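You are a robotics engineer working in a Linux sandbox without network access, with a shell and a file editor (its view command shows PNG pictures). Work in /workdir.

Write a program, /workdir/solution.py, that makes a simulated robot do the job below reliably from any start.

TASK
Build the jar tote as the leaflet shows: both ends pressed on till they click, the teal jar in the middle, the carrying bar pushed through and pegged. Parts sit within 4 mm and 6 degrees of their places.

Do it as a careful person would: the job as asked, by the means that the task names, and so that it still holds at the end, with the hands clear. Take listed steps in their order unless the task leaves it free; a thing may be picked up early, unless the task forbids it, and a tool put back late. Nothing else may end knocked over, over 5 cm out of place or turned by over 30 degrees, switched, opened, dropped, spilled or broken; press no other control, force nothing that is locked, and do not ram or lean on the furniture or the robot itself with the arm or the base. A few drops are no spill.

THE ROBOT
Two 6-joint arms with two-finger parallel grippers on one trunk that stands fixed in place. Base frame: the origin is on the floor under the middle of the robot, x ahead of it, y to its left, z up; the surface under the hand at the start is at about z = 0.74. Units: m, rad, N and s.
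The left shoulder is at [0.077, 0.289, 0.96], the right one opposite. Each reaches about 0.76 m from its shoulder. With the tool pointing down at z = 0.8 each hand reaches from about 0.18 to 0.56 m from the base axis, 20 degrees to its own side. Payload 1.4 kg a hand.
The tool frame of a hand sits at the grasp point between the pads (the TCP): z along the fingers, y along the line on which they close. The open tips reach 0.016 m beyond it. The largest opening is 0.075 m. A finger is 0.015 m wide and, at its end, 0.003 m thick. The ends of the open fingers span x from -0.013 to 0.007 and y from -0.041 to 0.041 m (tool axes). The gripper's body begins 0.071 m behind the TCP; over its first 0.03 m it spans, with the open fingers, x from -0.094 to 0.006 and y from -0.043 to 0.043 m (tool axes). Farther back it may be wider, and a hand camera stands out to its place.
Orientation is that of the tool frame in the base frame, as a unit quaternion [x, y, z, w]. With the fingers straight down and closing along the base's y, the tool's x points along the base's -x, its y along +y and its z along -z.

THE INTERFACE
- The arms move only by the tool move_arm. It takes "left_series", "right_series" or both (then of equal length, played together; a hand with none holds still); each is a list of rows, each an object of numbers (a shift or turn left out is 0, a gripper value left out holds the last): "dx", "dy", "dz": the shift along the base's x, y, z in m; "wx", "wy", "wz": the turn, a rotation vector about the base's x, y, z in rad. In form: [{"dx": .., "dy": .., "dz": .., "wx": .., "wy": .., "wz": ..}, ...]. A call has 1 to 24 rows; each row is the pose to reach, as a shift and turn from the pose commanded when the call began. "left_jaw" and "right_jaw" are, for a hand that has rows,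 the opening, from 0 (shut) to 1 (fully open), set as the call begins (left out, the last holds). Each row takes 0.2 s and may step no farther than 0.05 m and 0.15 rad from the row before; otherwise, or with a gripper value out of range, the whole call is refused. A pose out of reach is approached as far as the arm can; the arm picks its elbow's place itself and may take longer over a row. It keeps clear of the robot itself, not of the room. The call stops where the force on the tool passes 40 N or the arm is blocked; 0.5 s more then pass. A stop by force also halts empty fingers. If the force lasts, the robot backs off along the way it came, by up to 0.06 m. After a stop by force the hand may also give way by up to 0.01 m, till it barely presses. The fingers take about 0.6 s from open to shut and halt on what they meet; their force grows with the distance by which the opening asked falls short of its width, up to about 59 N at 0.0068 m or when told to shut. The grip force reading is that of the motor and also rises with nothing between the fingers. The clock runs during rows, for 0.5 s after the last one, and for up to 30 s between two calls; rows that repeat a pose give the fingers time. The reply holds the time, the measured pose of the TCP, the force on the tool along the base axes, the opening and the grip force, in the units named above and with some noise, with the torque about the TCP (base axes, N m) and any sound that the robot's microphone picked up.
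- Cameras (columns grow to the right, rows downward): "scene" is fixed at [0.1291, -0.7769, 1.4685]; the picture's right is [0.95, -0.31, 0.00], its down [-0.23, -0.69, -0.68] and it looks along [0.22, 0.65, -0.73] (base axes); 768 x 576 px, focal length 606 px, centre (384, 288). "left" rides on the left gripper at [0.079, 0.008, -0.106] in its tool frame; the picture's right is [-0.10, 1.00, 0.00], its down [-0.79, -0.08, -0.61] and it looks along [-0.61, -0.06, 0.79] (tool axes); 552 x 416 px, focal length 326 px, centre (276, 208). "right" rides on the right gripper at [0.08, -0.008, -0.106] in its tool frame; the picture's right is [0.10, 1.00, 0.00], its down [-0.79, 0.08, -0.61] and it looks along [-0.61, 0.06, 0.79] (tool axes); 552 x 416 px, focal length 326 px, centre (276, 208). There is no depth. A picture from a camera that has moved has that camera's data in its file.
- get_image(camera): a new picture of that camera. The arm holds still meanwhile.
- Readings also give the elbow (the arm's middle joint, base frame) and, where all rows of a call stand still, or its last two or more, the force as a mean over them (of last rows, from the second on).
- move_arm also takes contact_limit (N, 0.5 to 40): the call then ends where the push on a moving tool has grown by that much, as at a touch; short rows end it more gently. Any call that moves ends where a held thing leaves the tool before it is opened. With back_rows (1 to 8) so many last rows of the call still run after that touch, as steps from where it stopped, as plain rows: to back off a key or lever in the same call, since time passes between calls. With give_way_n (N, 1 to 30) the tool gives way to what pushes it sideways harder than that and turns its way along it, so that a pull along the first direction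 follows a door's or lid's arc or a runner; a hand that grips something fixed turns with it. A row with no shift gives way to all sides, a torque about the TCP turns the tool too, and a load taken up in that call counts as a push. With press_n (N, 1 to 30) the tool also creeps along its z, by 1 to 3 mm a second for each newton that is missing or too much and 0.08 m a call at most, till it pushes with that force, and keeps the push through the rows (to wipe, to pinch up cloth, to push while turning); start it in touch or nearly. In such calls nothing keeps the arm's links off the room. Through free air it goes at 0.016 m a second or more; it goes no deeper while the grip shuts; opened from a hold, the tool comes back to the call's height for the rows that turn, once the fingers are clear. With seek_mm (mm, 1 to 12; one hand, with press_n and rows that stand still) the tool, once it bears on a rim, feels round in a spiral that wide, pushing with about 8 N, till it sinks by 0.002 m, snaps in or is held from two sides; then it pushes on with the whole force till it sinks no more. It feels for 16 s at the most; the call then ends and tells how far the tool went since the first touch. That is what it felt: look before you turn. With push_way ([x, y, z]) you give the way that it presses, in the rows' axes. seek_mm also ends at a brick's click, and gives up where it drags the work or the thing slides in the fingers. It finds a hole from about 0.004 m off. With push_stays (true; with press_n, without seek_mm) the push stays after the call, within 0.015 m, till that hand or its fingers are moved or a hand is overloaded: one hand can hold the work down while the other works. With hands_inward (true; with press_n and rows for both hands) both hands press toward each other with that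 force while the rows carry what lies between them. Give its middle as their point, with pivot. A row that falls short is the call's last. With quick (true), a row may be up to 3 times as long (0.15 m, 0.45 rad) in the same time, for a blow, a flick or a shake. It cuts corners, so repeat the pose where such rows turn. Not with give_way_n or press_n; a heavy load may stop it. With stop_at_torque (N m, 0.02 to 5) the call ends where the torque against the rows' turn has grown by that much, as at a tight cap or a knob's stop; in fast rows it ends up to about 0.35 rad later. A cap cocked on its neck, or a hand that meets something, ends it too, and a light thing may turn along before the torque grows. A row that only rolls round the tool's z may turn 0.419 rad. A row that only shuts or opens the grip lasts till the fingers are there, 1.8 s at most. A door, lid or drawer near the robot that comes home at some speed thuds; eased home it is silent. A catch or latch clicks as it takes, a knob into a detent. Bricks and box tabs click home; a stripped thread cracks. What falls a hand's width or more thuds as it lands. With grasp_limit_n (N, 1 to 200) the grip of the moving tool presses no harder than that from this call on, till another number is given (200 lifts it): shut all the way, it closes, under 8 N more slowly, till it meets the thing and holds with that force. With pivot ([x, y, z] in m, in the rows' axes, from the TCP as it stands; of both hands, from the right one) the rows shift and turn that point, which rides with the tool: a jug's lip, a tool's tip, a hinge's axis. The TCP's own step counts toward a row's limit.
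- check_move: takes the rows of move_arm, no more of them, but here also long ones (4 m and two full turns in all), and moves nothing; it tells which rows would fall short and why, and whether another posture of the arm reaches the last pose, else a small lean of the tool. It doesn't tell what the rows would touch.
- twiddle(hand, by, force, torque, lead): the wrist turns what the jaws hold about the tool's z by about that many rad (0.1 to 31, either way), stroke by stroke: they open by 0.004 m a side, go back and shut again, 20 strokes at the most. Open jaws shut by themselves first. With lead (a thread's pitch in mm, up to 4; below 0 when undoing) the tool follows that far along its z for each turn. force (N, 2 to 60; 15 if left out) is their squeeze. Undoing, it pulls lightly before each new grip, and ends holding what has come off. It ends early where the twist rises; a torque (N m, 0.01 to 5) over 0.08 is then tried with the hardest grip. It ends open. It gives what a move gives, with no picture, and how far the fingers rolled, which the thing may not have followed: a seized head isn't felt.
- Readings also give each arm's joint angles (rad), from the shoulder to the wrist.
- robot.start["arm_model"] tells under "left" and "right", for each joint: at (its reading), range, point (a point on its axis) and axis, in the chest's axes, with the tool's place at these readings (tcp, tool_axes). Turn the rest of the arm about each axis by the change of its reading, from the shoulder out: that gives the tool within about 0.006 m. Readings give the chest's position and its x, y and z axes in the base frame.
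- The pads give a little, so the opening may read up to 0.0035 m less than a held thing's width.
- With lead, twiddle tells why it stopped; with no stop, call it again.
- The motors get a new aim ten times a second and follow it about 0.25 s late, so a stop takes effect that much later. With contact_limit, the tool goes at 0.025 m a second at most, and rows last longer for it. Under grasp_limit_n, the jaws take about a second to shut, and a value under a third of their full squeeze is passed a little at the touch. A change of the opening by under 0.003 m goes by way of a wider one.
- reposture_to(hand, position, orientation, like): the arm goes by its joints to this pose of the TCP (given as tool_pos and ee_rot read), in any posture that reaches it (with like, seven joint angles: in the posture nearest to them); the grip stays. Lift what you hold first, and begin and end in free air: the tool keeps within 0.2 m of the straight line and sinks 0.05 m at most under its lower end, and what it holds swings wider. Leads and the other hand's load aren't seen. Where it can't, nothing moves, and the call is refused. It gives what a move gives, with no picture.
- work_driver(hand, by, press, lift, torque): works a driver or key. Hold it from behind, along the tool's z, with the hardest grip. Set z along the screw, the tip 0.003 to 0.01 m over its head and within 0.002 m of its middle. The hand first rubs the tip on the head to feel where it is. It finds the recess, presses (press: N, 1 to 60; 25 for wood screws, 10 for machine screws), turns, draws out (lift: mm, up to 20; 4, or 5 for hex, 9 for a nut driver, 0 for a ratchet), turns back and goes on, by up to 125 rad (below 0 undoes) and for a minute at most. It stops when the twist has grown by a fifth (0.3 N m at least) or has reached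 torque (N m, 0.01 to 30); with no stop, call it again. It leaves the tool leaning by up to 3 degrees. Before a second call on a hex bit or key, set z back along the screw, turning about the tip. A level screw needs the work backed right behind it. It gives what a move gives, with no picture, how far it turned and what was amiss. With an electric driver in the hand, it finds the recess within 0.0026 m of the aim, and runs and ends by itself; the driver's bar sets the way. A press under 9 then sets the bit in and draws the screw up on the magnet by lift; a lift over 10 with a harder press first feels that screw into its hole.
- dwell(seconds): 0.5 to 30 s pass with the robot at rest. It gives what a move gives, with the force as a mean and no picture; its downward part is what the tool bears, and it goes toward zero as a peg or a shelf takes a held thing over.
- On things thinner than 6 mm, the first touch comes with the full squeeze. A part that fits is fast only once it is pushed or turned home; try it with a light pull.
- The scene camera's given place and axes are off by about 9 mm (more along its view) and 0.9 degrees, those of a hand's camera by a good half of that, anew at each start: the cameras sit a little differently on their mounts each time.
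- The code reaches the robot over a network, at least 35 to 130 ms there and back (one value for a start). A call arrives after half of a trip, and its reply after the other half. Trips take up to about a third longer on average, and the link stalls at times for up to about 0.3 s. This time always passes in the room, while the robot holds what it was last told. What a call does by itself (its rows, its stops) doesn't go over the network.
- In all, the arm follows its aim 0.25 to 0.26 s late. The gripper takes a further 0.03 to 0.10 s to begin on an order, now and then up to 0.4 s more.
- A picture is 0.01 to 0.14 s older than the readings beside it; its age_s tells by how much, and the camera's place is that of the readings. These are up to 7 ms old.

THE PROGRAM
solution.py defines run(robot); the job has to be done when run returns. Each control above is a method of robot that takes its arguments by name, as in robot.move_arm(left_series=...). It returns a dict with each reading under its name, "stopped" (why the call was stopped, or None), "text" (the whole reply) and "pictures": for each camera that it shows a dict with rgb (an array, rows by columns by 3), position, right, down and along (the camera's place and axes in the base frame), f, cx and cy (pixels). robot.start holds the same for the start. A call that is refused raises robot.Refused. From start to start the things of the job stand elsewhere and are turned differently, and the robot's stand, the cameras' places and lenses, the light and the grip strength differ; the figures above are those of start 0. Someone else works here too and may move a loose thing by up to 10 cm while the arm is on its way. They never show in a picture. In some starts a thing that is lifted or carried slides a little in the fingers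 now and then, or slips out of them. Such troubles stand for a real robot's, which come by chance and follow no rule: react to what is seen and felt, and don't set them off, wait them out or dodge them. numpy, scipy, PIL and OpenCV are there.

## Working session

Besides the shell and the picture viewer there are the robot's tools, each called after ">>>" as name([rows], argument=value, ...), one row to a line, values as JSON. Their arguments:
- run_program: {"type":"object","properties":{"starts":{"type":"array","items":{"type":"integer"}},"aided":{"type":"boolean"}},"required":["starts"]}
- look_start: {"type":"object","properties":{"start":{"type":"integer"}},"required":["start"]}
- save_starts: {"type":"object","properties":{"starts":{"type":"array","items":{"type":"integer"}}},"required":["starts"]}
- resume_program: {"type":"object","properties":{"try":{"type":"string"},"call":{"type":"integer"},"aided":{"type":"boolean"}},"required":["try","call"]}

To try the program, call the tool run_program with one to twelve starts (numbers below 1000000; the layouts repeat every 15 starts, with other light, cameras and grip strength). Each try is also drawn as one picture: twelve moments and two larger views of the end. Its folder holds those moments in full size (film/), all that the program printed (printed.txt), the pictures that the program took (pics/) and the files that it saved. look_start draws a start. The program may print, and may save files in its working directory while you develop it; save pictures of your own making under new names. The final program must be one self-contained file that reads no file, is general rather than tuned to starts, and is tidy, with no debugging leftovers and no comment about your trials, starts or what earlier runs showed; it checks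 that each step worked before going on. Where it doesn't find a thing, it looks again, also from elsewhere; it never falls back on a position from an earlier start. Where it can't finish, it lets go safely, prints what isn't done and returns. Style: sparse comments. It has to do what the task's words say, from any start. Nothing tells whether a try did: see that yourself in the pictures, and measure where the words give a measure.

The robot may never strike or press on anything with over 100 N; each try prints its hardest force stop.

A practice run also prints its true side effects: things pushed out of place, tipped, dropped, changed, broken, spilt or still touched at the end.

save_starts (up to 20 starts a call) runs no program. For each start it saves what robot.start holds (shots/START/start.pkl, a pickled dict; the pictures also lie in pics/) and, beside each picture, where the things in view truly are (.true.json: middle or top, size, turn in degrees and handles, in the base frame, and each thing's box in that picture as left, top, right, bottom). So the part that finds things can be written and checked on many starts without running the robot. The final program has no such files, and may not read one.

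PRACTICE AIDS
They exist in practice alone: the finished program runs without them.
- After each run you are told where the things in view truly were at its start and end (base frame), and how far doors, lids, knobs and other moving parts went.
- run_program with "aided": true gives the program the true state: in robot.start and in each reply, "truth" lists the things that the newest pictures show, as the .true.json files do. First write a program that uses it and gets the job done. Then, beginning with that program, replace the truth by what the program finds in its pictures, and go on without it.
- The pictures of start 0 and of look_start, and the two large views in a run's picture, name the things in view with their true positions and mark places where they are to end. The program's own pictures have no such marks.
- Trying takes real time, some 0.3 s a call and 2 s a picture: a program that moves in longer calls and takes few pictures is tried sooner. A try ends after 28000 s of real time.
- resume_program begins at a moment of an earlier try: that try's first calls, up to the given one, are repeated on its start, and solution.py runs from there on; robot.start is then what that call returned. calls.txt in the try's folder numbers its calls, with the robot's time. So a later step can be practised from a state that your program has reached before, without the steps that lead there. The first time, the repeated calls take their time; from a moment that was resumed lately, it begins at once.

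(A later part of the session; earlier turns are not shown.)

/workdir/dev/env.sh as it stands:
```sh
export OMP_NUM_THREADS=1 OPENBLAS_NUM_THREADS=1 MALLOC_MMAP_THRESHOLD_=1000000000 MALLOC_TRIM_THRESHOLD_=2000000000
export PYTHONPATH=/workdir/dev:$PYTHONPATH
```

```bash
cd /workdir; cat dev/harness.py; cat dev/x_main.py 2>/dev/null || cat src/x_main.py
```

```text
"development wrapper: counts calls, logs looks, writes checkpoints"
import core,pickle,time,os,numpy as np
from core import *
np.set_printoptions(precision=2,suppress=True,linewidth=200)
U6=np.repeat([MM,DEG],3)
class Bot:
    def __init__(s,r): s.r=r; s.start=r.start; s.Refused=r.Refused; s.n=0; s.last=r.start; s.t=r.start.get('time',0)
    def __getstate__(s): return dict(n=s.n)
    def __setstate__(s,d): s.__dict__.update(d)
    def __getattr__(s,name):
        if name.startswith('_'): raise AttributeError(name)
        def call(**a):
            r=getattr(s.r,name)(**a); s.n+=1; s.last=r; s.t=r.get('time',s.t)
            if name!='get_image':
                extra=[l for l in r.get('text','').split('\n') if l.split(':')[0] not in r and l.strip() and 'joints allow' not in l]
                new={k:r[k] for k in r if not k.startswith(('left','right','chest')) and k not in ('time','stopped','text','truth','pictures')}
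                if r.get('stopped') or extra or new: say('   >>',r.get('stopped') or '',r.get('heard') or new,extra or '')
            return r
        return call
B=None; LOG=None
def say(*a):
    out=[]
    for x in a:
        if isinstance(x,np.ndarray) and x.shape==(6,): x=np.round(x/U6,1)
        if isinstance(x,float): x='%.4g'%x
        out.append(str(x))
    if out[0] in ('TROUBLE','UNDONE','CRASH'): print(B.n,*[o[:90] if out[0]!='CRASH' else o for o in out],flush=True)
    with open('live.txt','a') as f: print('[%d t%.0f c%.0f]'%(B.n,B.t,time.process_time()),*out,file=f)
core.trace=say
_check=World.check
def check(w,view,camera,things,focus=()):
    e0=inv(camera.pose()); before={t:e0@t.pose() for t in w.things}; m={t:t.misses for t in w.things}
    seen=_check(w,view,camera,things,focus); e=camera.pose()
    p=B.last['pictures'][camera.name]
    pickle.dump(dict(n=B.n,cam=camera.name,jpg=cv2.imencode('.png',p['rgb'],[cv2.IMWRITE_PNG_COMPRESSION,1])[1],f=p['f'],cx=p['cx'],cy=p['cy'],eye=e,truth=B.last.get('truth'),
        things=[(t.kind,before.get(t),inv(e)@t.pose(),'+' if t in seen else '-' if t.misses>m[t] else '?' if t in things else ' ',t in focus) for t in w.things],
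        arms=[(a.opening,inv(e)@a.pose()) for a in w.arms],balls=w.robot_parts(camera,e)[1]),LOG); LOG.flush()
    if focus and len(focus)<5: say('look',camera.name,' '.join(t.kind[:3]+('+' if t in seen else '-' if t.misses>m[t] else '?')+'*'*(t in focus)+('%.2f/%.1f/%d'%t.score if getattr(t,'score',None) else '') for t in things if t in focus or getattr(t,'score',None)))
    for t in things: t.score=None
    return seen
World.check=check
_drive=Arm.drive
def drive(a,path,push=None,free=True,jaw=None):
    r0=a.read.copy(); aim0=a.aim.copy(); q0=a.joints().copy(); tr=a.trail.copy(); ok=_drive(a,path,push,free,jaw)
    with open('drives.pkl','ab') as f: pickle.dump(dict(n=B.n,h=a.hand,q0=q0,r0=r0,aim0=aim0,path=path,push=push,free=free,ok=ok,aim=a.aim,read=a.read,q=a.joints(),held=a.held and a.held.kind,trail=tr,F=a.reply[a.hand+'_force']),f)
    return ok
Arm.drive=drive
DROP=None
_go=World.go
def go(w,arm,goal,jaw=None):
    if arm.held and DROP and DROP(arm.held):
        way=w.route(arm,goal,arm.opening)
        if way is not None:
            path=np.concatenate([arm.line(a,b,last=0.008) for a,b in zip(way[:-1],way[1:])]); k=int(np.random.default_rng(B.n).integers(3,min(len(path),26)))
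            arm.drive(path[:k]); say('DROP',arm.held.kind,k,len(path),arm.held.middle()); arm.grip(arm.opening+.012); arm.grip(0); raise Trouble('dev drop')
    return _go(w,arm,goal,jaw)
World.go=go
def truth_of(kind):
    key={'slat':'slat','end':'tote end','bar':'bar','jar':'jar','teal jar':'jar','peg':'turned'}.get(kind,kind)
    return [t for t in B.last.get('truth') or [] if key in t['name']]
def begin(robot):
    "returns the saved state when resumed"
    global B,LOG
    LOG=open('looks.pkl','wb')
    if robot.start.get('time',1)>0:
        bot,state=pickle.load(open(open('/workdir/dev/resume.txt').read().strip(),'rb')); n=bot.n; bot.__init__(robot); bot.n=n; B=bot; mend(state)
        return B,state
    B=Bot(robot); return B,None
class P(pickle.Pickler):
    def reducer_override(s,o):
        if isinstance(o,Shape):
            for k,v in SHAPES.items():
                if v is o: return shape_of,(k,)
        return NotImplemented
def shape_of(k): return SHAPES[k]
def checkpoint(state,w,label=''):
    for a in w.arms: a.reply={k:v for k,v in a.reply.items() if k!='pictures'}
    with open('ck%d.pkl'%B.n,'wb') as f: P(f).dump((B,state))
    say('== checkpoint',label)
def mend(J):
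    w=J.world; J.prepared=True
    if not hasattr(w,'green'): w.green=J.scout.green
    if not hasattr(J.scout,'area'): J.scout.area=WORK_AREA.copy()
    if not hasattr(J.scout,'mirages'): J.scout.mirages=[]
    for t in w.things:
        if not hasattr(t,'askew'): t.askew=False
        if not hasattr(t,'holes'): t.holes=0
        if not hasattr(t,'clearest'): t.clearest=1
    for a in w.arms:
        if not hasattr(a,'shunned'): a.shunned=[]
        if not hasattr(a,'adrift'): a.adrift=0
def load(run,n):
    J=pickle.load(open('/workdir/runs/%s/ck%d.pkl'%(run,n),'rb'))[1]; mend(J); return J
import sys; sys.path.insert(0,'/workdir/dev')
import harness
from harness import *
import resource,traceback
PLAN={}
def run(robot):
    bot,J=begin(robot); st=int(os.getcwd().split('start')[-1])
    if J is None:
        J=Job(bot); J.drops=list(PLAN.get(st,())); J.prepare(); w=J.world; say('lacking',J.scout.lacking(),w.wall,w.leaflet); checkpoint(J,w)
    w=J.world; troubles=0
    def drop(t):
        if t.kind in getattr(J,'drops',()) and (t.kind not in ('slat','jar','end') or sum(x.site is not None for x in w.all(t.kind))>=st%2+(t.kind=='slat')): J.drops.remove(t.kind); return True
    harness.DROP=drop
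    for n in range(STEPS):
        try:
            if J.advance(): break
        except Trouble as e:
            say('TROUBLE',e); J.setbacks+=1; troubles+=1
            if troubles>=LIMIT: break
        except Exception: say('CRASH',traceback.format_exc()); break
        checkpoint(J,w,n)
    for arm in w.arms:
        try: J.withdraw(arm)
        except Trouble as e: say('TROUBLE',e)
    say('UNDONE',J.undone(),'troubles',troubles,'MB',resource.getrusage(0).ru_maxrss//1000)
LIMIT=14; STEPS=70
```

```bash
cd /workdir; sed -n '335,440p' runs/043_start263/live.txt | cut -c1-220; sed -n '355,370p' runs/043_start263/calls.txt | cut -c1-250
```

```text
[327 t643 c87] == checkpoint 20
[327 t643 c87] holes 4 [ 0. -0.  1.]
[327 t643 c88] plan bar's first end 1.567 right [45.  0.  2.] [ 0.  0. -1.] tip 0
[331 t654 c88] look right flo+0.88/0.8/275 bar+*1.03/0.9/180
[331 t654 c88] confirm [ 0.81 -0.57 -0.43]
[333 t656 c89] look right flo+0.66/0.8/292 bar+*1.01/0.9/169
[333 t656 c89] confirm [ 0.23  0.56 -0.33]
[334 t659 c89] at grasp [-0.4 -0.4 -0.2  0.  -0.  -0. ]
[335 t660 c89] width 0.0153
[337 t663 c89] look right flo+0.77/0.8/291 bar+*0.93/0.8/117
[337 t663 c89] hold [-0.7  0.1 -0.6 -0.1 -0.1  0.2]
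[337 t663 c89] == checkpoint 21
[337 t663 c89] holes 4 [-0.01  0.    1.  ]
[340 t670 c89]    wide bar 0.60 115 -> 1.01 114 [-0.8  3.9  9.1 -3.2 -0.1 -0.3]
[340 t670 c89] look right flo?* bar+*1.01/0.6/114 end?* end?*
[340 t670 c89]    hover [[-8.4, 1.5, -15.5]] tilt [-0.1  3.5  0.5] sd 9.04 [np.float64(-0.1), np.float64(-0.1)] F [-5.3  2.4 -1.3]
[342 t672 c89] look right flo?* bar+*1.02/0.7/112 end?* end?*
[342 t672 c90] watch 155 [1.22 1.24 1.25 1.26]
[345 t681 c91] look left flo+*0.91/0.7/317 bar+*0.98/0.6/63 end+*0.99/0.9/189 end?*
[345 t681 c91]    view [[-0.1, 1.9, -4.6]] tilt [ 0.4  1.6 -0.2] sd 1.12 [np.float64(-0.1), np.float64(-0.1)] F [ 1.6 -1.2 -1. ]
[345 t681 c92] watch 159 [0.42 0.48 0.5  0.51]
[349 t696 c93] look left flo+*0.84/0.3/631 bar+*0.82/0.7/19 end+*0.99/0.8/162 end?*
[349 t696 c93]    view [[-0.1, 1.9, -4.6]] tilt [ 0.3  1.6 -0.1] sd 0.57 [np.float64(-0.1), np.float64(-0.1)] F [ 1.6 -1.2 -1. ]
[349 t696 c93]    high [[-0.1, 1.9, -4.6]] tilt [ 0.3  1.6 -0.1] sd 0.57 [np.float64(-0.1), np.float64(-0.1)] F [ 1.6 -1.2 -1. ]
[350 t699 c93]    near [[-2.9, 1.0, -2.1]] tilt [0.  0.6 0.2] sd 0.61 [np.float64(-0.1), np.float64(-0.1)] F [-1.  -0.4 -0.1]
[352 t701 c93]    near [[-0.7, -0.6, -0.7]] tilt [-0.1 -0.1 -0.2] sd 0.69 [np.float64(-0.1), np.float64(-0.1)] F [ 3.2 -0.4 -0.3]
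[354 t704 c93]    near [[-0.3, 0.4, -0.4]] tilt [-0.3  0.  -0. ] sd 0.77 [np.float64(-0.1), np.float64(-0.1)] F [-0.4  0.  -0.5]
[355 t704 c94] look left flo+*0.84/0.3/640 bar+*0.85/0.4/17 end+*1.00/0.8/160 end?*
[355 t704 c94]    seen [[-0.2, 0.8, -0.2]] tilt [-0.3 -0.1 -0. ] sd 0.66 [np.float64(-0.1), np.float64(-0.1)] F [-0.4  0.  -0.5]
[356 t707 c94]    in [[1.0, -0.6, 1.4]] tilt [ 0.2 -0.3  0.1] sd 0.74 [np.float64(-0.1), np.float64(-0.1)] F [ 3.2 -1.8 -0.2]
[357 t707 c94] look left flo+*0.84/0.3/641 bar+*0.67/0.7/24 end+*1.00/0.8/149 end?*
[357 t707 c94]    seen [[1.0, -0.5, 1.3]] tilt [ 0.1 -0.3  0.2] sd 0.49 [np.float64(0.2), np.float64(-0.1)] F [ 3.2 -1.8 -0.2]
[358 t710 c94]    in [[0.1, 0.3, 0.3]] tilt [-0.1  0.   0.2] sd 0.98 [np.float64(0.2), np.float64(-0.1)] F [ 2.7 -1.   0.7]
[359 t710 c95]    wide bar 0.73 59 -> 0.86 61 [-8.2  2.8 -3.8 -0.5 -2.  -0.8]
[359 t710 c95] look left flo+*0.83/0.3/642 bar+*0.86/0.8/61 end+*0.97/0.8/129 end?*
[359 t710 c95]    seen [[7.4, 0.8, 0.5]] tilt [ 0.4 -2.2 -0.1] sd 0.99 [np.float64(0.2), np.float64(-0.1)] F [ 2.7 -1.   0.7]
[360 t715 c95]    in [[-31.5, -11.1, -22.6]] tilt [-0.2  5.1 -2.3] sd 1.32 [np.float64(0.2), np.float64(-0.1)] F [ 1.8 -6.3 -0.8]
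[361 t715 c96]    swept bar 0.00 0 -> 0.82 92 [ 1.4  0.   6.   0.  -8.   0. ]
[361 t715 c96] look left flo+*0.78/0.3/652 bar+*0.82/0.8/92 end+*0.88/0.7/164 end?*
[361 t715 c96]    seen [[-34.2, -7.5, -2.1]] tilt [ 0.1  1.8 -2.9] sd 0.87 [np.float64(0.0), np.float64(-0.1)] F [ 1.8 -6.3 -0.8]
[362 t718 c96]    >> stopped in row 9 (left hand): the held thing left the tool; the commanded pose is now the measured one {'stopped in row 9 (left hand)': 'the held thing left the tool; the commanded pose is now the me
[363 t722 c96] TROUBLE the right arm was stopped: stopped in row 9 (left hand): the held thing left the tool; the commanded pose is now the measured one
[363 t722 c96] == checkpoint 22
[363 t722 c96] holes 4 [-0.02  0.02  1.  ]
[364 t727 c97]    >>  {'the left wrist leant on something, up to 8 N': ''} 
[365 t730 c97]    >> stopped in row 8 (right hand): the arm was blocked; the commanded pose is now the measured one thud, thud 
[365 t730 c97] TROUBLE the right arm was stopped: stopped in row 8 (right hand): the arm was blocked; the commanded pose is now the measured one
[365 t730 c97] == checkpoint 23
[365 t730 c97] holes 4 [-0.56 -0.04  0.83]
[366 t734 c97]    >>  {'stops so far': 1} 
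[367 t736 c97]    >>  {'stops so far': 1} 
[368 t736 c97]    wide bar 0.47 117 -> 1.01 116 [-1.1  5.7 16.  -2.1  0.2 -0.4]
[368 t736 c97] look right flo?* bar+*1.01/0.7/116 end?* end?*
[368 t736 c97]    hover [[-21.9, 73.9, -2.1]] tilt [ 3.1 -2.5 14.3] sd 9.36 [np.float64(0.0), np.float64(-0.1)] F [-6.2  0.   0.8]
[369 t741 c97]    >>  {'stops so far': 1} 
[370 t741 c97] look right flo?* bar+*1.02/0.7/117 end?* end?*
[370 t741 c98] watch 103 [1.32 1.34 1.36 1.44]
[371 t746 c98]    >>  {'stops so far': 1} 
[372 t746 c99] look left flo-*0.26/0.4/234 bar?* end-*0.23/0.8/103 end?*
[372 t746 c99]    view [[-16.7, 61.2, -1.2]] tilt [ 0.8 -0.6 14.5] sd 8.87 [np.float64(0.0), np.float64(-0.1)] F [ 0.8 -3.5  0.6]
[372 t746 c100] watch 93 [1.1  1.5  1.55 1.6 ]
[373 t752 c100]    >>  {'stops so far': 1} 
[374 t754 c100]    >>  {'stops so far': 1} 
[375 t754 c102] look left flo-*0.24/0.1/277 bar-*0.44/0.5/118 end-*0.22/0.2/105 end?*
[376 t754 c102] look right flo?* bar+*1.03/0.7/117 end?* end?*
[376 t754 c102]    view [[-13.6, 58.9, -0.5]] tilt [ 0.8 -0.9 14. ] sd 8.67 [np.float64(0.0), np.float64(-0.1)] F [ 0.8 -3.5  0.6]
[376 t754 c103] watch 39 [1.11 1.2  1.36 1.73]
[377 t761 c103]    >>  {'stops so far': 1} 
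[378 t766 c103]    >>  {'stops so far': 1} 
[379 t770 c103]    >>  {'the left wrist leant on something, up to 9 N': '', 'stops so far': 1} 
[380 t770 c104] look left flo-*0.10/0.5/112 bar?* end-*0.35/0.5/136 end?*
[380 t770 c104]    view [[-13.6, 58.9, -0.5]] tilt [ 0.8 -0.9 14. ] sd 8.67 [np.float64(0.0), np.float64(-0.1)] F [ 0.8 -3.5  0.6]
[381 t774 c104]    >>  {'the left wrist leant on something, up to 8 N': '', 'stops so far': 1} 
[381 t774 c104] TROUBLE the floor is not where it was
[381 t774 c104] == checkpoint 24
[381 t774 c104] lost floor [ 0.44 -0.08  0.75]
[382 t778 c104]    >> stopped in row 17 (right hand): the held thing left the tool; the commanded pose is now the measured one {'the left wrist leant on something, up to 11 N': '', 'stops so far': 1, 'stopped in row 17 (
[382 t778 c104] TROUBLE the right arm was stopped: stopped in row 17 (right hand): the held thing left the tool; the commanded pose is now the measured one
[382 t778 c104] == checkpoint 25
[382 t778 c104] lost bar [ 0.24 -0.46  0.98]
[383 t782 c104]    >>  {'stops so far': 1} 
[384 t786 c104]    >>  {'stops so far': 1} 
[385 t791 c104]    >>  {'stops so far': 1} 
[386 t792 c104]    >>  {'stops so far': 1} 
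[387 t792 c105] look right sla?* sla?* sla?* peg-0.22/0.0/32 sta+0.89/0.9/52 sla?*
[388 t796 c105]    >>  {'stops so far': 1} 
[389 t796 c106] look right sla?* sla?* sla?* sta+0.89/0.8/126 sla?*
[390 t799 c106]    >>  {'stops so far': 1} 
[391 t799 c106] look right sla?* sla?* sla?* peg-0.16/0.0/21 blo+0.90/0.5/68 sla?*
[392 t799 c107] look scene sla?* sla?* sla?* peg-0.46/0.1/18 sta+0.96/0.8/123 blo+1.02/0.9/74 peg+1.04/0.6/21 sla?*
[393 t803 c107]    >>  {'stops so far': 1} 
[393 t803 c107] TROUBLE the left arm was stopped: out of reach
[393 t803 c107] == checkpoint 26
[394 t806 c107]    >>  {'stops so far': 1} 
[395 t809 c107]    >>  {'stops so far': 1} 
[396 t809 c108] look right sla?* sla?* sla?* sta+0.98/0.9/43 sla?*
[397 t812 c108]    >>  {'stops so far': 1} 
[398 t812 c109] look right sla?* sla?* sla?* sta+0.94/0.9/90 sla?*
[399 t816 c109]    >>  {'stops so far': 1} 
[400 t816 c110] look right sla?* sla?* sla?* blo+0.79/0.6/103 sla?*
[401 t816 c111] look scene sla?* sla?* sla?* sta+0.96/0.8/123 blo+1.00/0.9/74 peg+1.04/0.6/21 sla?*
[402 t821 c111]    >>  {'stops so far': 1} 
[403 t821 c112] look right sla?* sla?* sla?* blo+0.78/0.7/67 peg+0.98/0.8/26 sla?*
[404 t825 c112]    >>  {'stops so far': 1} 
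[405 t825 c112] look right sla?* sla?* sla?* blo+0.71/0.6/77 sla?*
[406 t828 c112]    >>  {'stops so far': 1} 
355 704.2 s get_image
356 706.7 s move_arm
357 706.7 s get_image
358 710.5 s move_arm
359 710.6 s get_image
360 714.7 s move_arm
361 714.8 s get_image
362 718.5 s move_arm
363 722.4 s move_arm
364 727.3 s move_arm
365 729.5 s move_arm
366 734.1 s move_arm
367 736.3 s move_arm
368 736.3 s get_image
369 740.6 s move_arm
370 740.6 s get_image
```

```bash
cd /workdir; . dev/env.sh; cat dev/raw.py | head -20; python dev/raw.py 043_start263 552 349 357 359 361 368 372; ls runs/043_start263/film runs/043_start263/*.png
```

```text
"raw.py run size n1 n2 ... : the program's own pictures nearest to these call numbers"
import sys,glob,cv2,numpy as np
fs={int(f.split('/')[-1].split('_')[0]):f for f in glob.glob(f'/workdir/runs/{sys.argv[1]}/pics/*.png')}
size=int(sys.argv[2]); ims=[]
for a in sys.argv[3:]:
    n=min(fs,key=lambda k:abs(k-int(a))); im=cv2.imread(fs[n])
    if 'scene' not in fs[n]: im=im[::-1,::-1]
    im=cv2.resize(im,(size,size*3//4),interpolation=cv2.INTER_AREA).copy(); cv2.putText(im,fs[n].split('/')[-1],(4,14),0,.45,(0,255,255),1); ims.append(im)
k=max(1,min(len(ims),1700//size))
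while len(ims)%k: ims.append(ims[0]*0)
cv2.imwrite('/workdir/dev/m1.png',np.vstack([np.hstack(ims[i:i+k]) for i in range(0,len(ims),k)]))
runs/043_start263/film.png

runs/043_start263/film:
00_0s.png
01_53s.png
02_97s.png
03_166s.png
04_238s.png
05_369s.png
06_511s.png
07_707s.png
08_800s.png
09_911s.png
10_1021s.png
11_1243s.png
```

View /workdir/dev/m1.png

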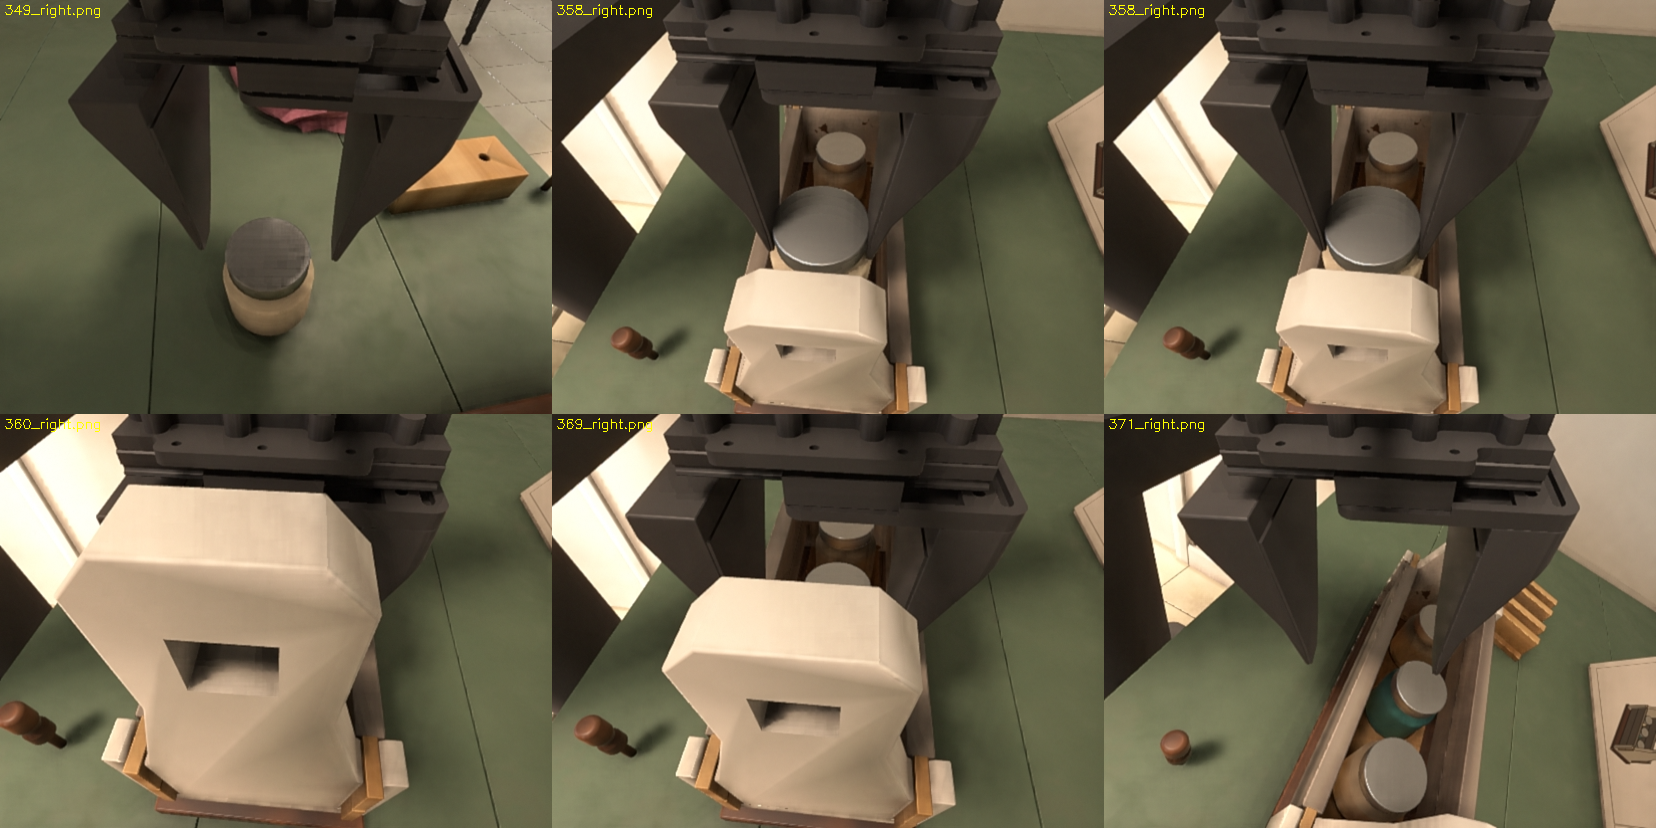

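```bash
cd /workdir; . dev/env.sh; python dev/looks.py 043_start263 552 345 349 357 359 361 372; python - <<'E'
import cv2
im=cv2.imread('/workdir/runs/043_start263/film/07_707s.png'); print(im.shape)
E
```

```text
(400, 640, 3)
```

View /workdir/dev/m1.png

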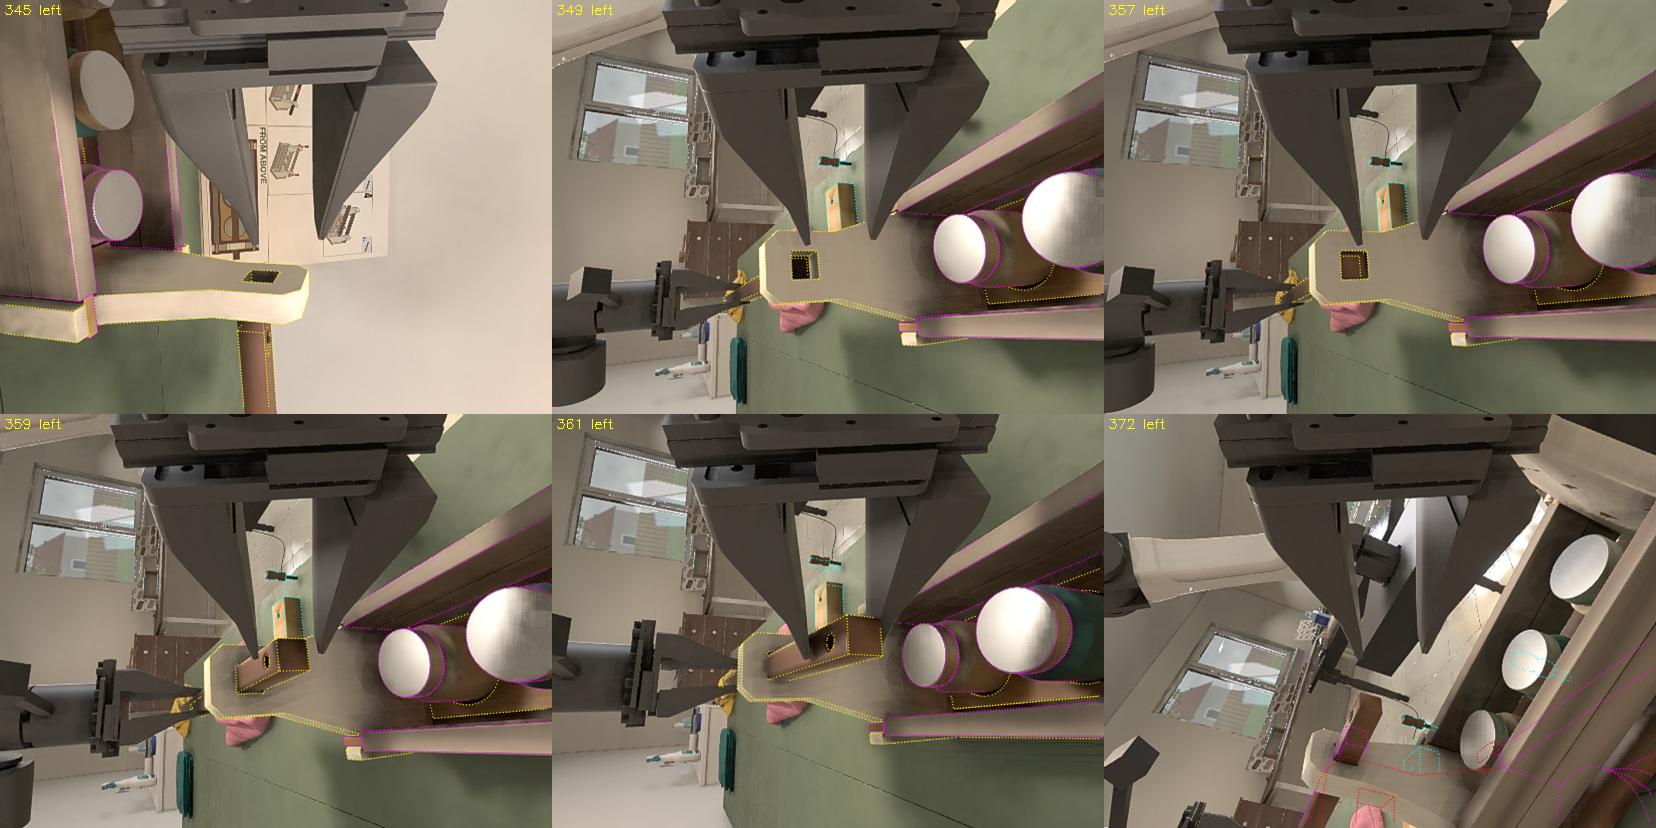

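View /workdir/runs/043_start263/film/07_707s.png

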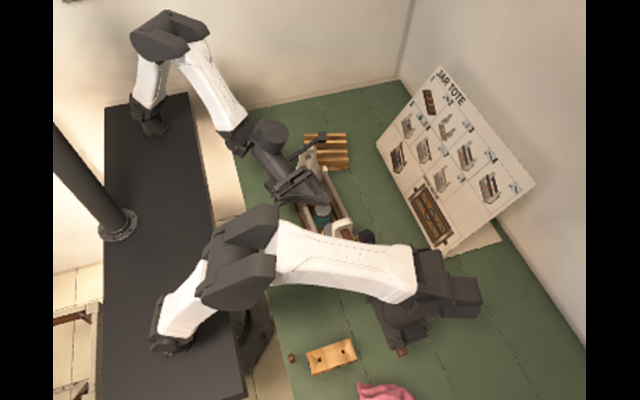

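```bash
cd /workdir; cat src/h_grasp.py
```

```text
# ---------------------------------------------------------------- grasps, and the places where parts go

# The tool's pose in the thing's frame once it is held and as the fingers close, which may tip it.
Grasp = namedtuple("Grasp", "hold take width opening tip cost")
BACK, ABOVE = 0.025, 0.035


def pinch(point, across, along, lean, width, cost=0.0, tip=0, short=0):
    along = rot(across * lean * DEG) @ along
    hold = pose(np.multiply(point, MM), np.c_[np.cross(across, along), across, along]) @ pose(-PAD - short * MM * EZ)
    take = turned(hold, EX * tip * DEG, np.array([0, 0, 0.018]))
    take = take @ pose(-0.013 * abs(np.sin(tip * DEG)) * EZ)
    opening = min(width + 16 + 14 * abs(np.sin(tip * DEG)), 74)
    return Grasp(hold, take, width * MM, opening * MM, tip, cost + (lean / 60) ** 2 + abs(tip) / 15 + short / 8)


def blind(x, lean):
    """Whether the hand's camera sees neither shoulder of a slat held like this."""
    return x > np.interp(lean, (-40, -10, 10, 30), (-10, -45, -45, -90))


def make_grasps():
    leans = range(-130, 131, 10)
    sideways = [lean for lean in leans if abs(lean) > 40]
    grasps = {"end": [pinch((0, 0, 163), EX, -EZ, lean, 16, cost=0.3) for lean in leans]
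              + [pinch((0, 0, 146), EY, -EZ, lean, 44) for lean in leans]
              + [pinch((0, 0, z), EY, -EZ, lean, 44, short=4) for z in (133, 146, 157) for lean in sideways[::2]]
              + [pinch((0, y, z), EX, -EY, lean, 16, cost=1.5) for y, z in ((48, 8), (25, 90), (14, 130))
                 for lean in (-40, -20, 0, 20, 40)],
              "slat": [pinch((x, 0, 14), EY, -EZ, lean, 12, cost=(x / 80) ** 2 + blind(x, lean), tip=tip)
                       for x in range(-90, 91, 15) for lean in range(-40, 41, 10) for tip in (0, -15, 15, -25, 25, -35, 35)]
              + [pinch((x, -4, 14), EZ, EY, lean, 28, cost=1 + (x / 60) ** 2) for x in range(-90, 91, 30)
                 for lean in (-30, 0, 30)],
              "bar": [pinch((x, 0, 2), EY, -EZ, lean, 16) for x in range(-120, 121, 15) for lean in range(-45, 46, 15)]
              + [pinch((x, -3, 0), EZ, EY, lean, 16, cost=1) for x in range(-120, 121, 30) for lean in (-30, 0, 30)],
              "jar": [pinch((0, 0, 56), EY, -EZ, lean, 42.4) for lean in leans]
              + [pinch((0, 0, 30), EY, -EZ, lean, 50, cost=1) for lean in leans],
              "peg": [pinch((0, 0, 45), EY, -EZ, lean, 14) for lean in leans]
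              + [pinch((0, 0, 45), EY, -EZ, lean, 14, short=4) for lean in sideways]}
    for kind, choice in grasps.items():
        bodies = [(grasp, hand_balls(round(grasp.width / MM))[:-FINGER_BALLS]) for grasp in choice]
        grasps[kind] = [grasp for grasp, balls in bodies
                        if (SHAPES[kind].distance(carry(grasp.hold, balls[:, :3])) > balls[:, 3] + 0.003).all()]
    grasps["teal jar"] = grasps["jar"]
    return grasps


GRASPS = make_grasps()
# The turns that leave a thing as it was.
ALIKE = {kind: np.array([flat(0, 0, 0, yaw * DEG) for yaw in range(0, 360, 15)]) for kind in ROUND}
ALIKE["end"] = ALIKE["jar"][::12]
for name in ("slat", "bar"):
    ALIKE[name] = np.array([turned(np.eye(4), np.pi * axis, SHAPES[name].middle) for axis in (0 * EX, EX, EY, EZ)])


def straightening(kind, T):
    """Of the turns that leave a thing as it was, the one that best undoes the turn of the pose T."""
    return ALIKE[kind][np.einsum("ab,nba->n", T[:3, :3], ALIKE[kind][:, :3, :3]).argmax()]


# How far a part may stay behind after its stages. One that is well in drops home by itself; a pull might lift the tote.
LAGS = {"slat": (4.5, 7.5, np.inf), "peg": (3.4, 5, 6.5)}


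class Site:
    """Where a part goes in its base, and how it gets there against the way.

    It arrives at hover, is lined up at ready till its key points are within play, and goes in by stages.
    It must be held within a span of its length. Snug tells how closely its seat, the goal in the floor, fixes it.
    """

    def __init__(self, name, kind, base, place, keys, play, hover, ready, stages, snug, way=EZ, span=(-150, 150)):
        self.name, self.kind, self.base, self.place, self.goal, self.way = name, kind, base, place, place, way
        self.keys, self.play, self.span = np.array(keys) * MM, play * MM, np.array(span) * MM
        self.ready, self.stages, self.snug = ready, stages, snug
        self.hover, self.lags = self.backed(hover * MM), np.array(LAGS.get(kind, (4.2,) * 3)) * MM

    def pose(self):
        return self.base.pose() @ self.place

    def backed(self, by):
        return shifted(self.ready, by * self.way)

    def draw(self):
        """The shift that takes a peg, and the bar with it, to its goal."""
        return np.clip((inv(self.base.place @ self.place) @ self.goal)[0, 3], -0.006, 0.006) * EX * (self.kind == "peg")

    def miss(self, thing, step):
        """How far each key point of a thing is from where a step has it, along the site's axes."""
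        return carry(inv(self.pose()) @ thing.pose(), self.keys) - carry(step, self.keys)

    def offset(self, thing):
        """The shift of a seated part's middle from its goal, and its turn."""
        middle = pose(thing.shape.middle)
        offset = gap(self.goal @ middle, thing.place @ straightening(self.kind, inv(self.goal) @ thing.place) @ middle)
        return offset * (1, 1, 1, 1, 1, self.kind not in ROUND)

    def holds(self, thing, within=3.5 * MM):
        """A peg is judged apart from how far the bar has slid."""
        offset = self.offset(thing) * (self.kind != "peg", 1, 1, 1, 1, 1)
        return norm(offset[:3]) < within and norm(offset[3:]) < 5 * DEG


def at(x=0.0, y=0.0, z=0.0):
    return pose(np.array([x, y, z]) * MM)


def end_site(floor, side):
    return Site("end", "end", floor, at(115 * side, 0, 12), [(0, -20, 0), (0, 20, 0)], 1, 23, at(z=15), [[at(z=6)]],
                doubt(0.1, 0.05), span=(125, 171))


def slat_site(floor, side, level):
    """One tenon dips in, the shoulder is drawn against that end, and then the other tenon follows.

    Both come in over the ends' sloping flanks, which lead them into the slots.
    """
    mouth = 58 - 28 * level

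    def slant(shift, low, high):
        first, second = (np.array([x, -side * np.interp(z, (-7, -2), (0, 2)), mouth + z]) for x, z in ((107, low), (-107, high)))
        along = unit(first - second)
        across = unit(np.cross(EZ, along))
        return pose(((first + second) / 2 + shift * EX) * MM, np.c_[along, across, np.cross(along, across)])

    stages = [[slant(-3, -2, 14), slant(-3, -9, 9)],
              [slant(3.5, -9, 9), slant(3.5, -9, 2), slant(3, -9, -2), slant(1.5, -13, -13)],
              [at(z=mouth - 18), at(z=-1)]]
    return Site(("lower slat", "upper slat")[level], "slat", floor, at(0, 43.1 * side, 26 + 28 * level),
                [(107, 0, 0), (-107, 0, 0)], 1.6, 15, slant(-3, 5, 20), stages, doubt((0.8, 0.4, 0.15), (1, 0.05, 0.15)))


def jar_site(floor, side):
    kind = "jar" if side else "teal jar"
    return Site(kind, kind, floor, at(68 * side, 0, 12), [(0, 0, 0)], 2, 68, at(z=11), [[at(z=-1)]],
                doubt((1, 1, 0.15), (0.2, 0.2, 90)))


def circling(first, last, radii, count):
    """Steps from one point to another that wind round the way between them, and end on it."""
    across = np.linalg.svd(np.subtract([last], first))[2][1:]
    turns = 1.1 * np.arange(count)
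    rings = np.linspace(*radii, count)[:, None] * np.c_[np.cos(turns), np.sin(turns)] @ across
    return [at(*point) for point in np.linspace(first, last, count) + rings] + [at(*last)]


def bar_site(floor, turn, leg):
    """Through the first end till the bar balances in it, on through the second end, and to the middle if need be.

    The second end rocks back at a touch, and drops over the tip when the circling bar finds its hole.
    """
    place, tip, snug = flat(0, 0, 0.1581, turn), [(147, 0, 0)], doubt((30, 0.6, 0.7), (0.7, 0.15, 0.25))
    if leg == 0:
        return Site("bar's first end", "bar", floor, place @ at(-115), tip, 0.6, 22, at(-159),
                    [[at(-148)], [at(-85)], [at()]], doubt((30, 0.6, 0.7), (0.7, 9, 9)), -EX, (-80, -20))
    if leg == 1:
        stages = [circling((-34, 0, 0), (-33, 0, 0), (0.5, 2.2), 14), circling((-12, 0, 0), (0, 0, 0), (1.2, 1), 14)]
        return Site("bar", "bar", floor, place, tip, 1, 71, at(-44), stages, snug, -EX, (50, 95))
    return Site("bar", "bar", floor, place, tip, 2, 9, at(-2), [[at()]], snug, -EX, (-70, 70))


def peg_site(bar, side):
    """The peg finds its hole, and draws the bar out a little so that its head passes the end."""
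    out = side * np.sign(bar.place[0, 0])
    stages = [circling((0, 0, 20), (0, 0, 16.5), (1, 1), 12), [at(1.5 * out, 0, 18), at(1.5 * out, 0, 10)], [at(z=0.5)]]
    site = Site("peg", "peg", bar, at(132 * out, 0, -14), [(0, 0, 0)], 0.8, 19, at(z=25), stages,
                doubt((30, 0.8, 0.5), (2, 2, 90)))
    site.goal = at(132 * side, 0, 143.5)
    return site


def way_out(tools):
    """The way by which open fingers leave a thing: up, unless one of them lies under it."""
    y, z = tools[..., :3, 1], tools[..., :3, 2]
    return unit(EZ - y * y[..., 2:] - z * abs(y[..., 2:]))


def cramped(spare, room, ease=0.0):
    """The cost of having only so much distance to spare, and only so much room in the joints."""
    costs = 4 * (1 - np.minimum(spare / 0.01, 1)) ** 2 + 2 * (1 - np.minimum(room / 0.25, 1)) ** 2
    return np.where((spare > 0.0015 - ease) & (room > 0.03 - 10 * ease), costs, np.inf)


def strain(world, arm, poses, opening, skip, load=None, beside=None, ease=0.0):
    """The cost of each row of tool poses: small with room to spare, else infinite.

    The other arm is at rest or at the joint angles beside. The load holds points of the part at a row's last pose.
    """
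    q = arm.solve(poses)
    room = arm.room(q).min(1)
    able = np.nonzero(room > 0)[0]
    costs, other = np.full(len(poses), np.inf), world.other(arm)
    for some in np.array_split(able, len(able) // 200 + 1):
        if len(some):
            spare = world.clearance(arm, q[some].reshape(-1, 6), opening, skip,
                                    moved={other: other.rest if beside is None else beside})
            spare = spare.reshape(len(some), -1).min(1)
            balls = arm.balls(q[some, -1], opening)
            if load is not None:
                links = balls[:, :ARM_BALLS]
                spare = np.minimum(spare, (norm(links[:, :, None, :3] - load) - links[..., 3:]).min((1, 2)) - 0.008)
            costs[some] = cramped(spare, room[some], ease) + world.intruding(balls[:, :-FINGER_BALLS]) / 0.012
    return costs


def moving(tools, *shifts):
    """Rows of poses: each tool pose under each of the shifts."""
    poses = np.repeat(tools[:, None], len(shifts), 1)
    for column, shift in enumerate(shifts):
        poses[:, column, :3, 3] += shift
    return poses


def strains(world, arm, frames, tools, openings, moves, skip, **options):
    """Costs by tool pose, given in a thing's frame, and by frame; moves gives the shifts for tool poses."""
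    costs = np.zeros((len(tools), len(frames)))
    for opening in np.unique(openings):
        some, back = np.unique(tools[openings == opening], axis=0, return_inverse=True)
        poses = (frames @ some[:, None]).reshape(-1, 4, 4)
        found = strain(world, arm, moving(poses, *moves(poses)), opening, skip, **options)
        costs[openings == opening] = found.reshape(len(some), -1)[back.ravel()]
    return costs


def taking(world, arm, thing, T, grasps, **options):
    """The costs of taking a thing from the pose T, or from several, by grasp and by turn that leaves it as it was."""
    def moves(tools):
        return -BACK * tools[:, :3, 2], ABOVE * EZ - BACK * tools[:, :3, 2], 0.045 * EZ, 0

    frames = (T[..., None, :, :] @ ALIKE[thing.kind]).reshape(-1, 4, 4)
    costs = strains(world, arm, frames, np.array([grasp.take for grasp in grasps]),
                    np.array([grasp.opening for grasp in grasps]), moves, [thing], **options)
    stands = (frames[:, 2, 2] > 0.99) & (thing.parent is None)
    return np.where(np.outer([grasp.tip != 0 for grasp in grasps], ~stands), np.inf, costs)


def leaving(world, arm, site, holds, widths, skip=(), ease=0.0):
    T, last = site.pose(), site.stages[-1][-1]
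    third = T[:3, :3] @ gap(last, site.hover)[:3] / 3
    costs = np.maximum(
        strains(world, arm, T @ last @ ALIKE[site.kind], holds, widths + 0.006,
                lambda tools: (ABOVE * way_out(tools), third, 0), skip, ease=ease),
        strains(world, arm, T @ site.hover @ ALIKE[site.kind], holds, widths + 0.006, lambda tools: (-third, 0), skip,
                load=carry(T @ site.hover, SHAPES[site.kind].probes), ease=ease))
    tools = ALIKE[site.kind] @ holds[:, None]
    spots = (tools[..., :3, :3] @ PAD + tools[..., :3, 3])[..., SHAPES[site.kind].high.argmax()]
    if site.kind == "bar":
        costs += 1.5 * (tools[..., 0, 0] < 0.5) + (site.span[1] - spots) / 0.05
    return np.where((spots > site.span[0] - 5 * ease) & (spots < site.span[1] + 5 * ease), costs, np.inf)


def placing(world, arm, site):
    """The costs of taking the thing in a hand to a site, for each turn that leaves it as it was."""
    return leaving(world, arm, site, inv(arm.held.place)[None], np.array([arm.opening]), [arm.held], 0.002)[0]


def onward(world, arm, thing, sites):
    """The best grasps for a hand that is to bring a thing to one of the sites, and their costs."""
    grasps = [grasp for grasp in GRASPS[thing.kind] if not grasp.tip]
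    holds, widths = np.array([grasp.hold for grasp in grasps]), np.array([grasp.width for grasp in grasps])
    puts = np.min([np.full(len(grasps), 12.0)] + [leaving(world, arm, site, holds, widths, [thing]).min(1) for site in sites], 0)
    costs = puts + [grasp.cost * (1 + (put == 12)) for grasp, put in zip(grasps, puts)]
    best = np.argsort(costs)[:12]
    return [grasps[i] for i in best], costs[best]


def stopovers(world, thing, sites, tilt=0):
    """Free places where a thing can be let go on the table, and the cost of taking it on from each to one of the sites."""
    rests, rng, count = RESTS[thing.kind][:2][::-1 if thing.kind in HOLDERS else 1], world.rng, 3000
    ways = rng.integers(len(rests), size=count)
    spots = rng.uniform((0.25, -0.35, TABLE + 0.003, -np.pi), (0.58, 0.35, TABLE + 0.003, np.pi), (count, 4))
    rests = [pose(R=rot(rng.normal(size=3) * tilt)) @ rests[way] for way in ways]
    places = np.array([flat(*spot) @ shifted(rest, -lowest(thing.shape, rest) * EZ) for spot, rest in zip(spots, rests)])
    points = thing.shape.probes @ places[:, :3, :3].transpose(0, 2, 1) + places[:, None, :3, 3]
    spare = world.spare(points.reshape(-1, 3), np.zeros(points[..., 0].size), [thing]).reshape(count, -1).min(1)
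    free = np.nonzero((spare > 0.018) & world.bare(points).all(1))[0][:600 // (3 + len(ALIKE[thing.kind]) // 4)]
    costs = np.full(len(free), 20.0)
    for arm in world.arms if len(free) else ():
        grasps, own = onward(world, arm, thing, sites)
        takes = taking(world, arm, thing, places[free], grasps).reshape(len(grasps), len(free), -1)
        costs = np.minimum(costs, (own[:, None] + takes.min(2)).min(0))
    return places[free], costs + 6 * ways[free] * (thing.kind != "bar") + 3 * abs(spots[free, 1])


def laying(world, arm, thing, hold, width, places):
    """The costs of laying a thing down, by place and by turn that leaves it as it was."""
    frames = (places[:, None] @ ALIKE[thing.kind]).reshape(-1, 4, 4)
    return strains(world, arm, frames, hold[None], np.array([width + 0.016]),
                   lambda tools: (0, ABOVE * EZ, ABOVE * way_out(tools)), [thing]).reshape(len(places), len(ALIKE[thing.kind]))


def crowding(thing, hold, width, grasps):
    """The costs of a second hand on a held thing, by grasp and turn, as far as the hands themselves are in the way."""
    mine, theirs = hand_balls(round(width / MM) + 16), hand_balls(round(max(grasp.opening for grasp in grasps) / MM))
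    tools = inv(hold) @ ALIKE[thing.kind] @ np.array([grasp.hold for grasp in grasps])[:, None]
    centres = theirs[:, :3] @ tools[..., :3, :3].swapaxes(-1, -2) + tools[..., None, :3, 3]
    apart = (cdist(centres.reshape(-1, 3), mine[:, :3]) - mine[:, 3]).min(1).reshape(centres.shape[:3])
    return cramped((apart - theirs[:, 3]).min(2) - 0.012, 1)


def passing(world, giver, thing, hold, width, grasps, own):
    """How best to pass a thing to the other hand: the cost, the giver's joint angles, the grasp and its turn."""
    taker, rng, count = world.other(giver), world.rng, 1200
    pairs = (own[:, None] + crowding(thing, hold, width, grasps)).ravel()
    takes = (ALIKE[thing.kind] @ np.array([grasp.hold for grasp in grasps])[:, None]).reshape(-1, 4, 4)
    some = np.argsort(pairs)[:24]
    frames = np.array([pose(middle, rot(rng.normal(size=3) * 0.6) @ rot(EZ * rng.uniform(-np.pi, np.pi))
                            @ giver.chain.home[:3, :3] @ hold[:3, :3].T) @ pose(-thing.shape.middle)
                       for middle in rng.uniform((0.3, -0.15, 0.98), (0.47, 0.15, 1.1), (count, 3))])
    tools = frames @ hold
    costs = strain(world, giver, moving(tools, 0, -(BACK + ABOVE) * tools[:, :3, 2]), width + 0.016, [thing])
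    promise = costs + (pairs[some] + cramped(1, taker.room(taker.solve(frames[:, None] @ takes[some])))).min(1)
    found = [(np.inf, None, None, None)]
    for i in np.argsort(promise)[:min(np.isfinite(promise).sum(), 30)]:
        q = giver.solve(tools[i])
        if world.clearance(giver, q[None], width, load=Thing(thing.kind, thing.shape, inv(hold)), skip=[thing],
                           moved={taker: taker.rest}, lofty=True) > 0.02:
            total = costs[i] + own[:, None] + taking(world, taker, thing, frames[i], grasps, beside=q,
                                                     load=carry(frames[i], thing.shape.probes))
            best, turn = np.unravel_index(total.argmin(), total.shape)
            found.append((total.min() + 3, q, grasps[best], ALIKE[thing.kind][turn]))
    return min(found, key=lambda each: each[0])
```

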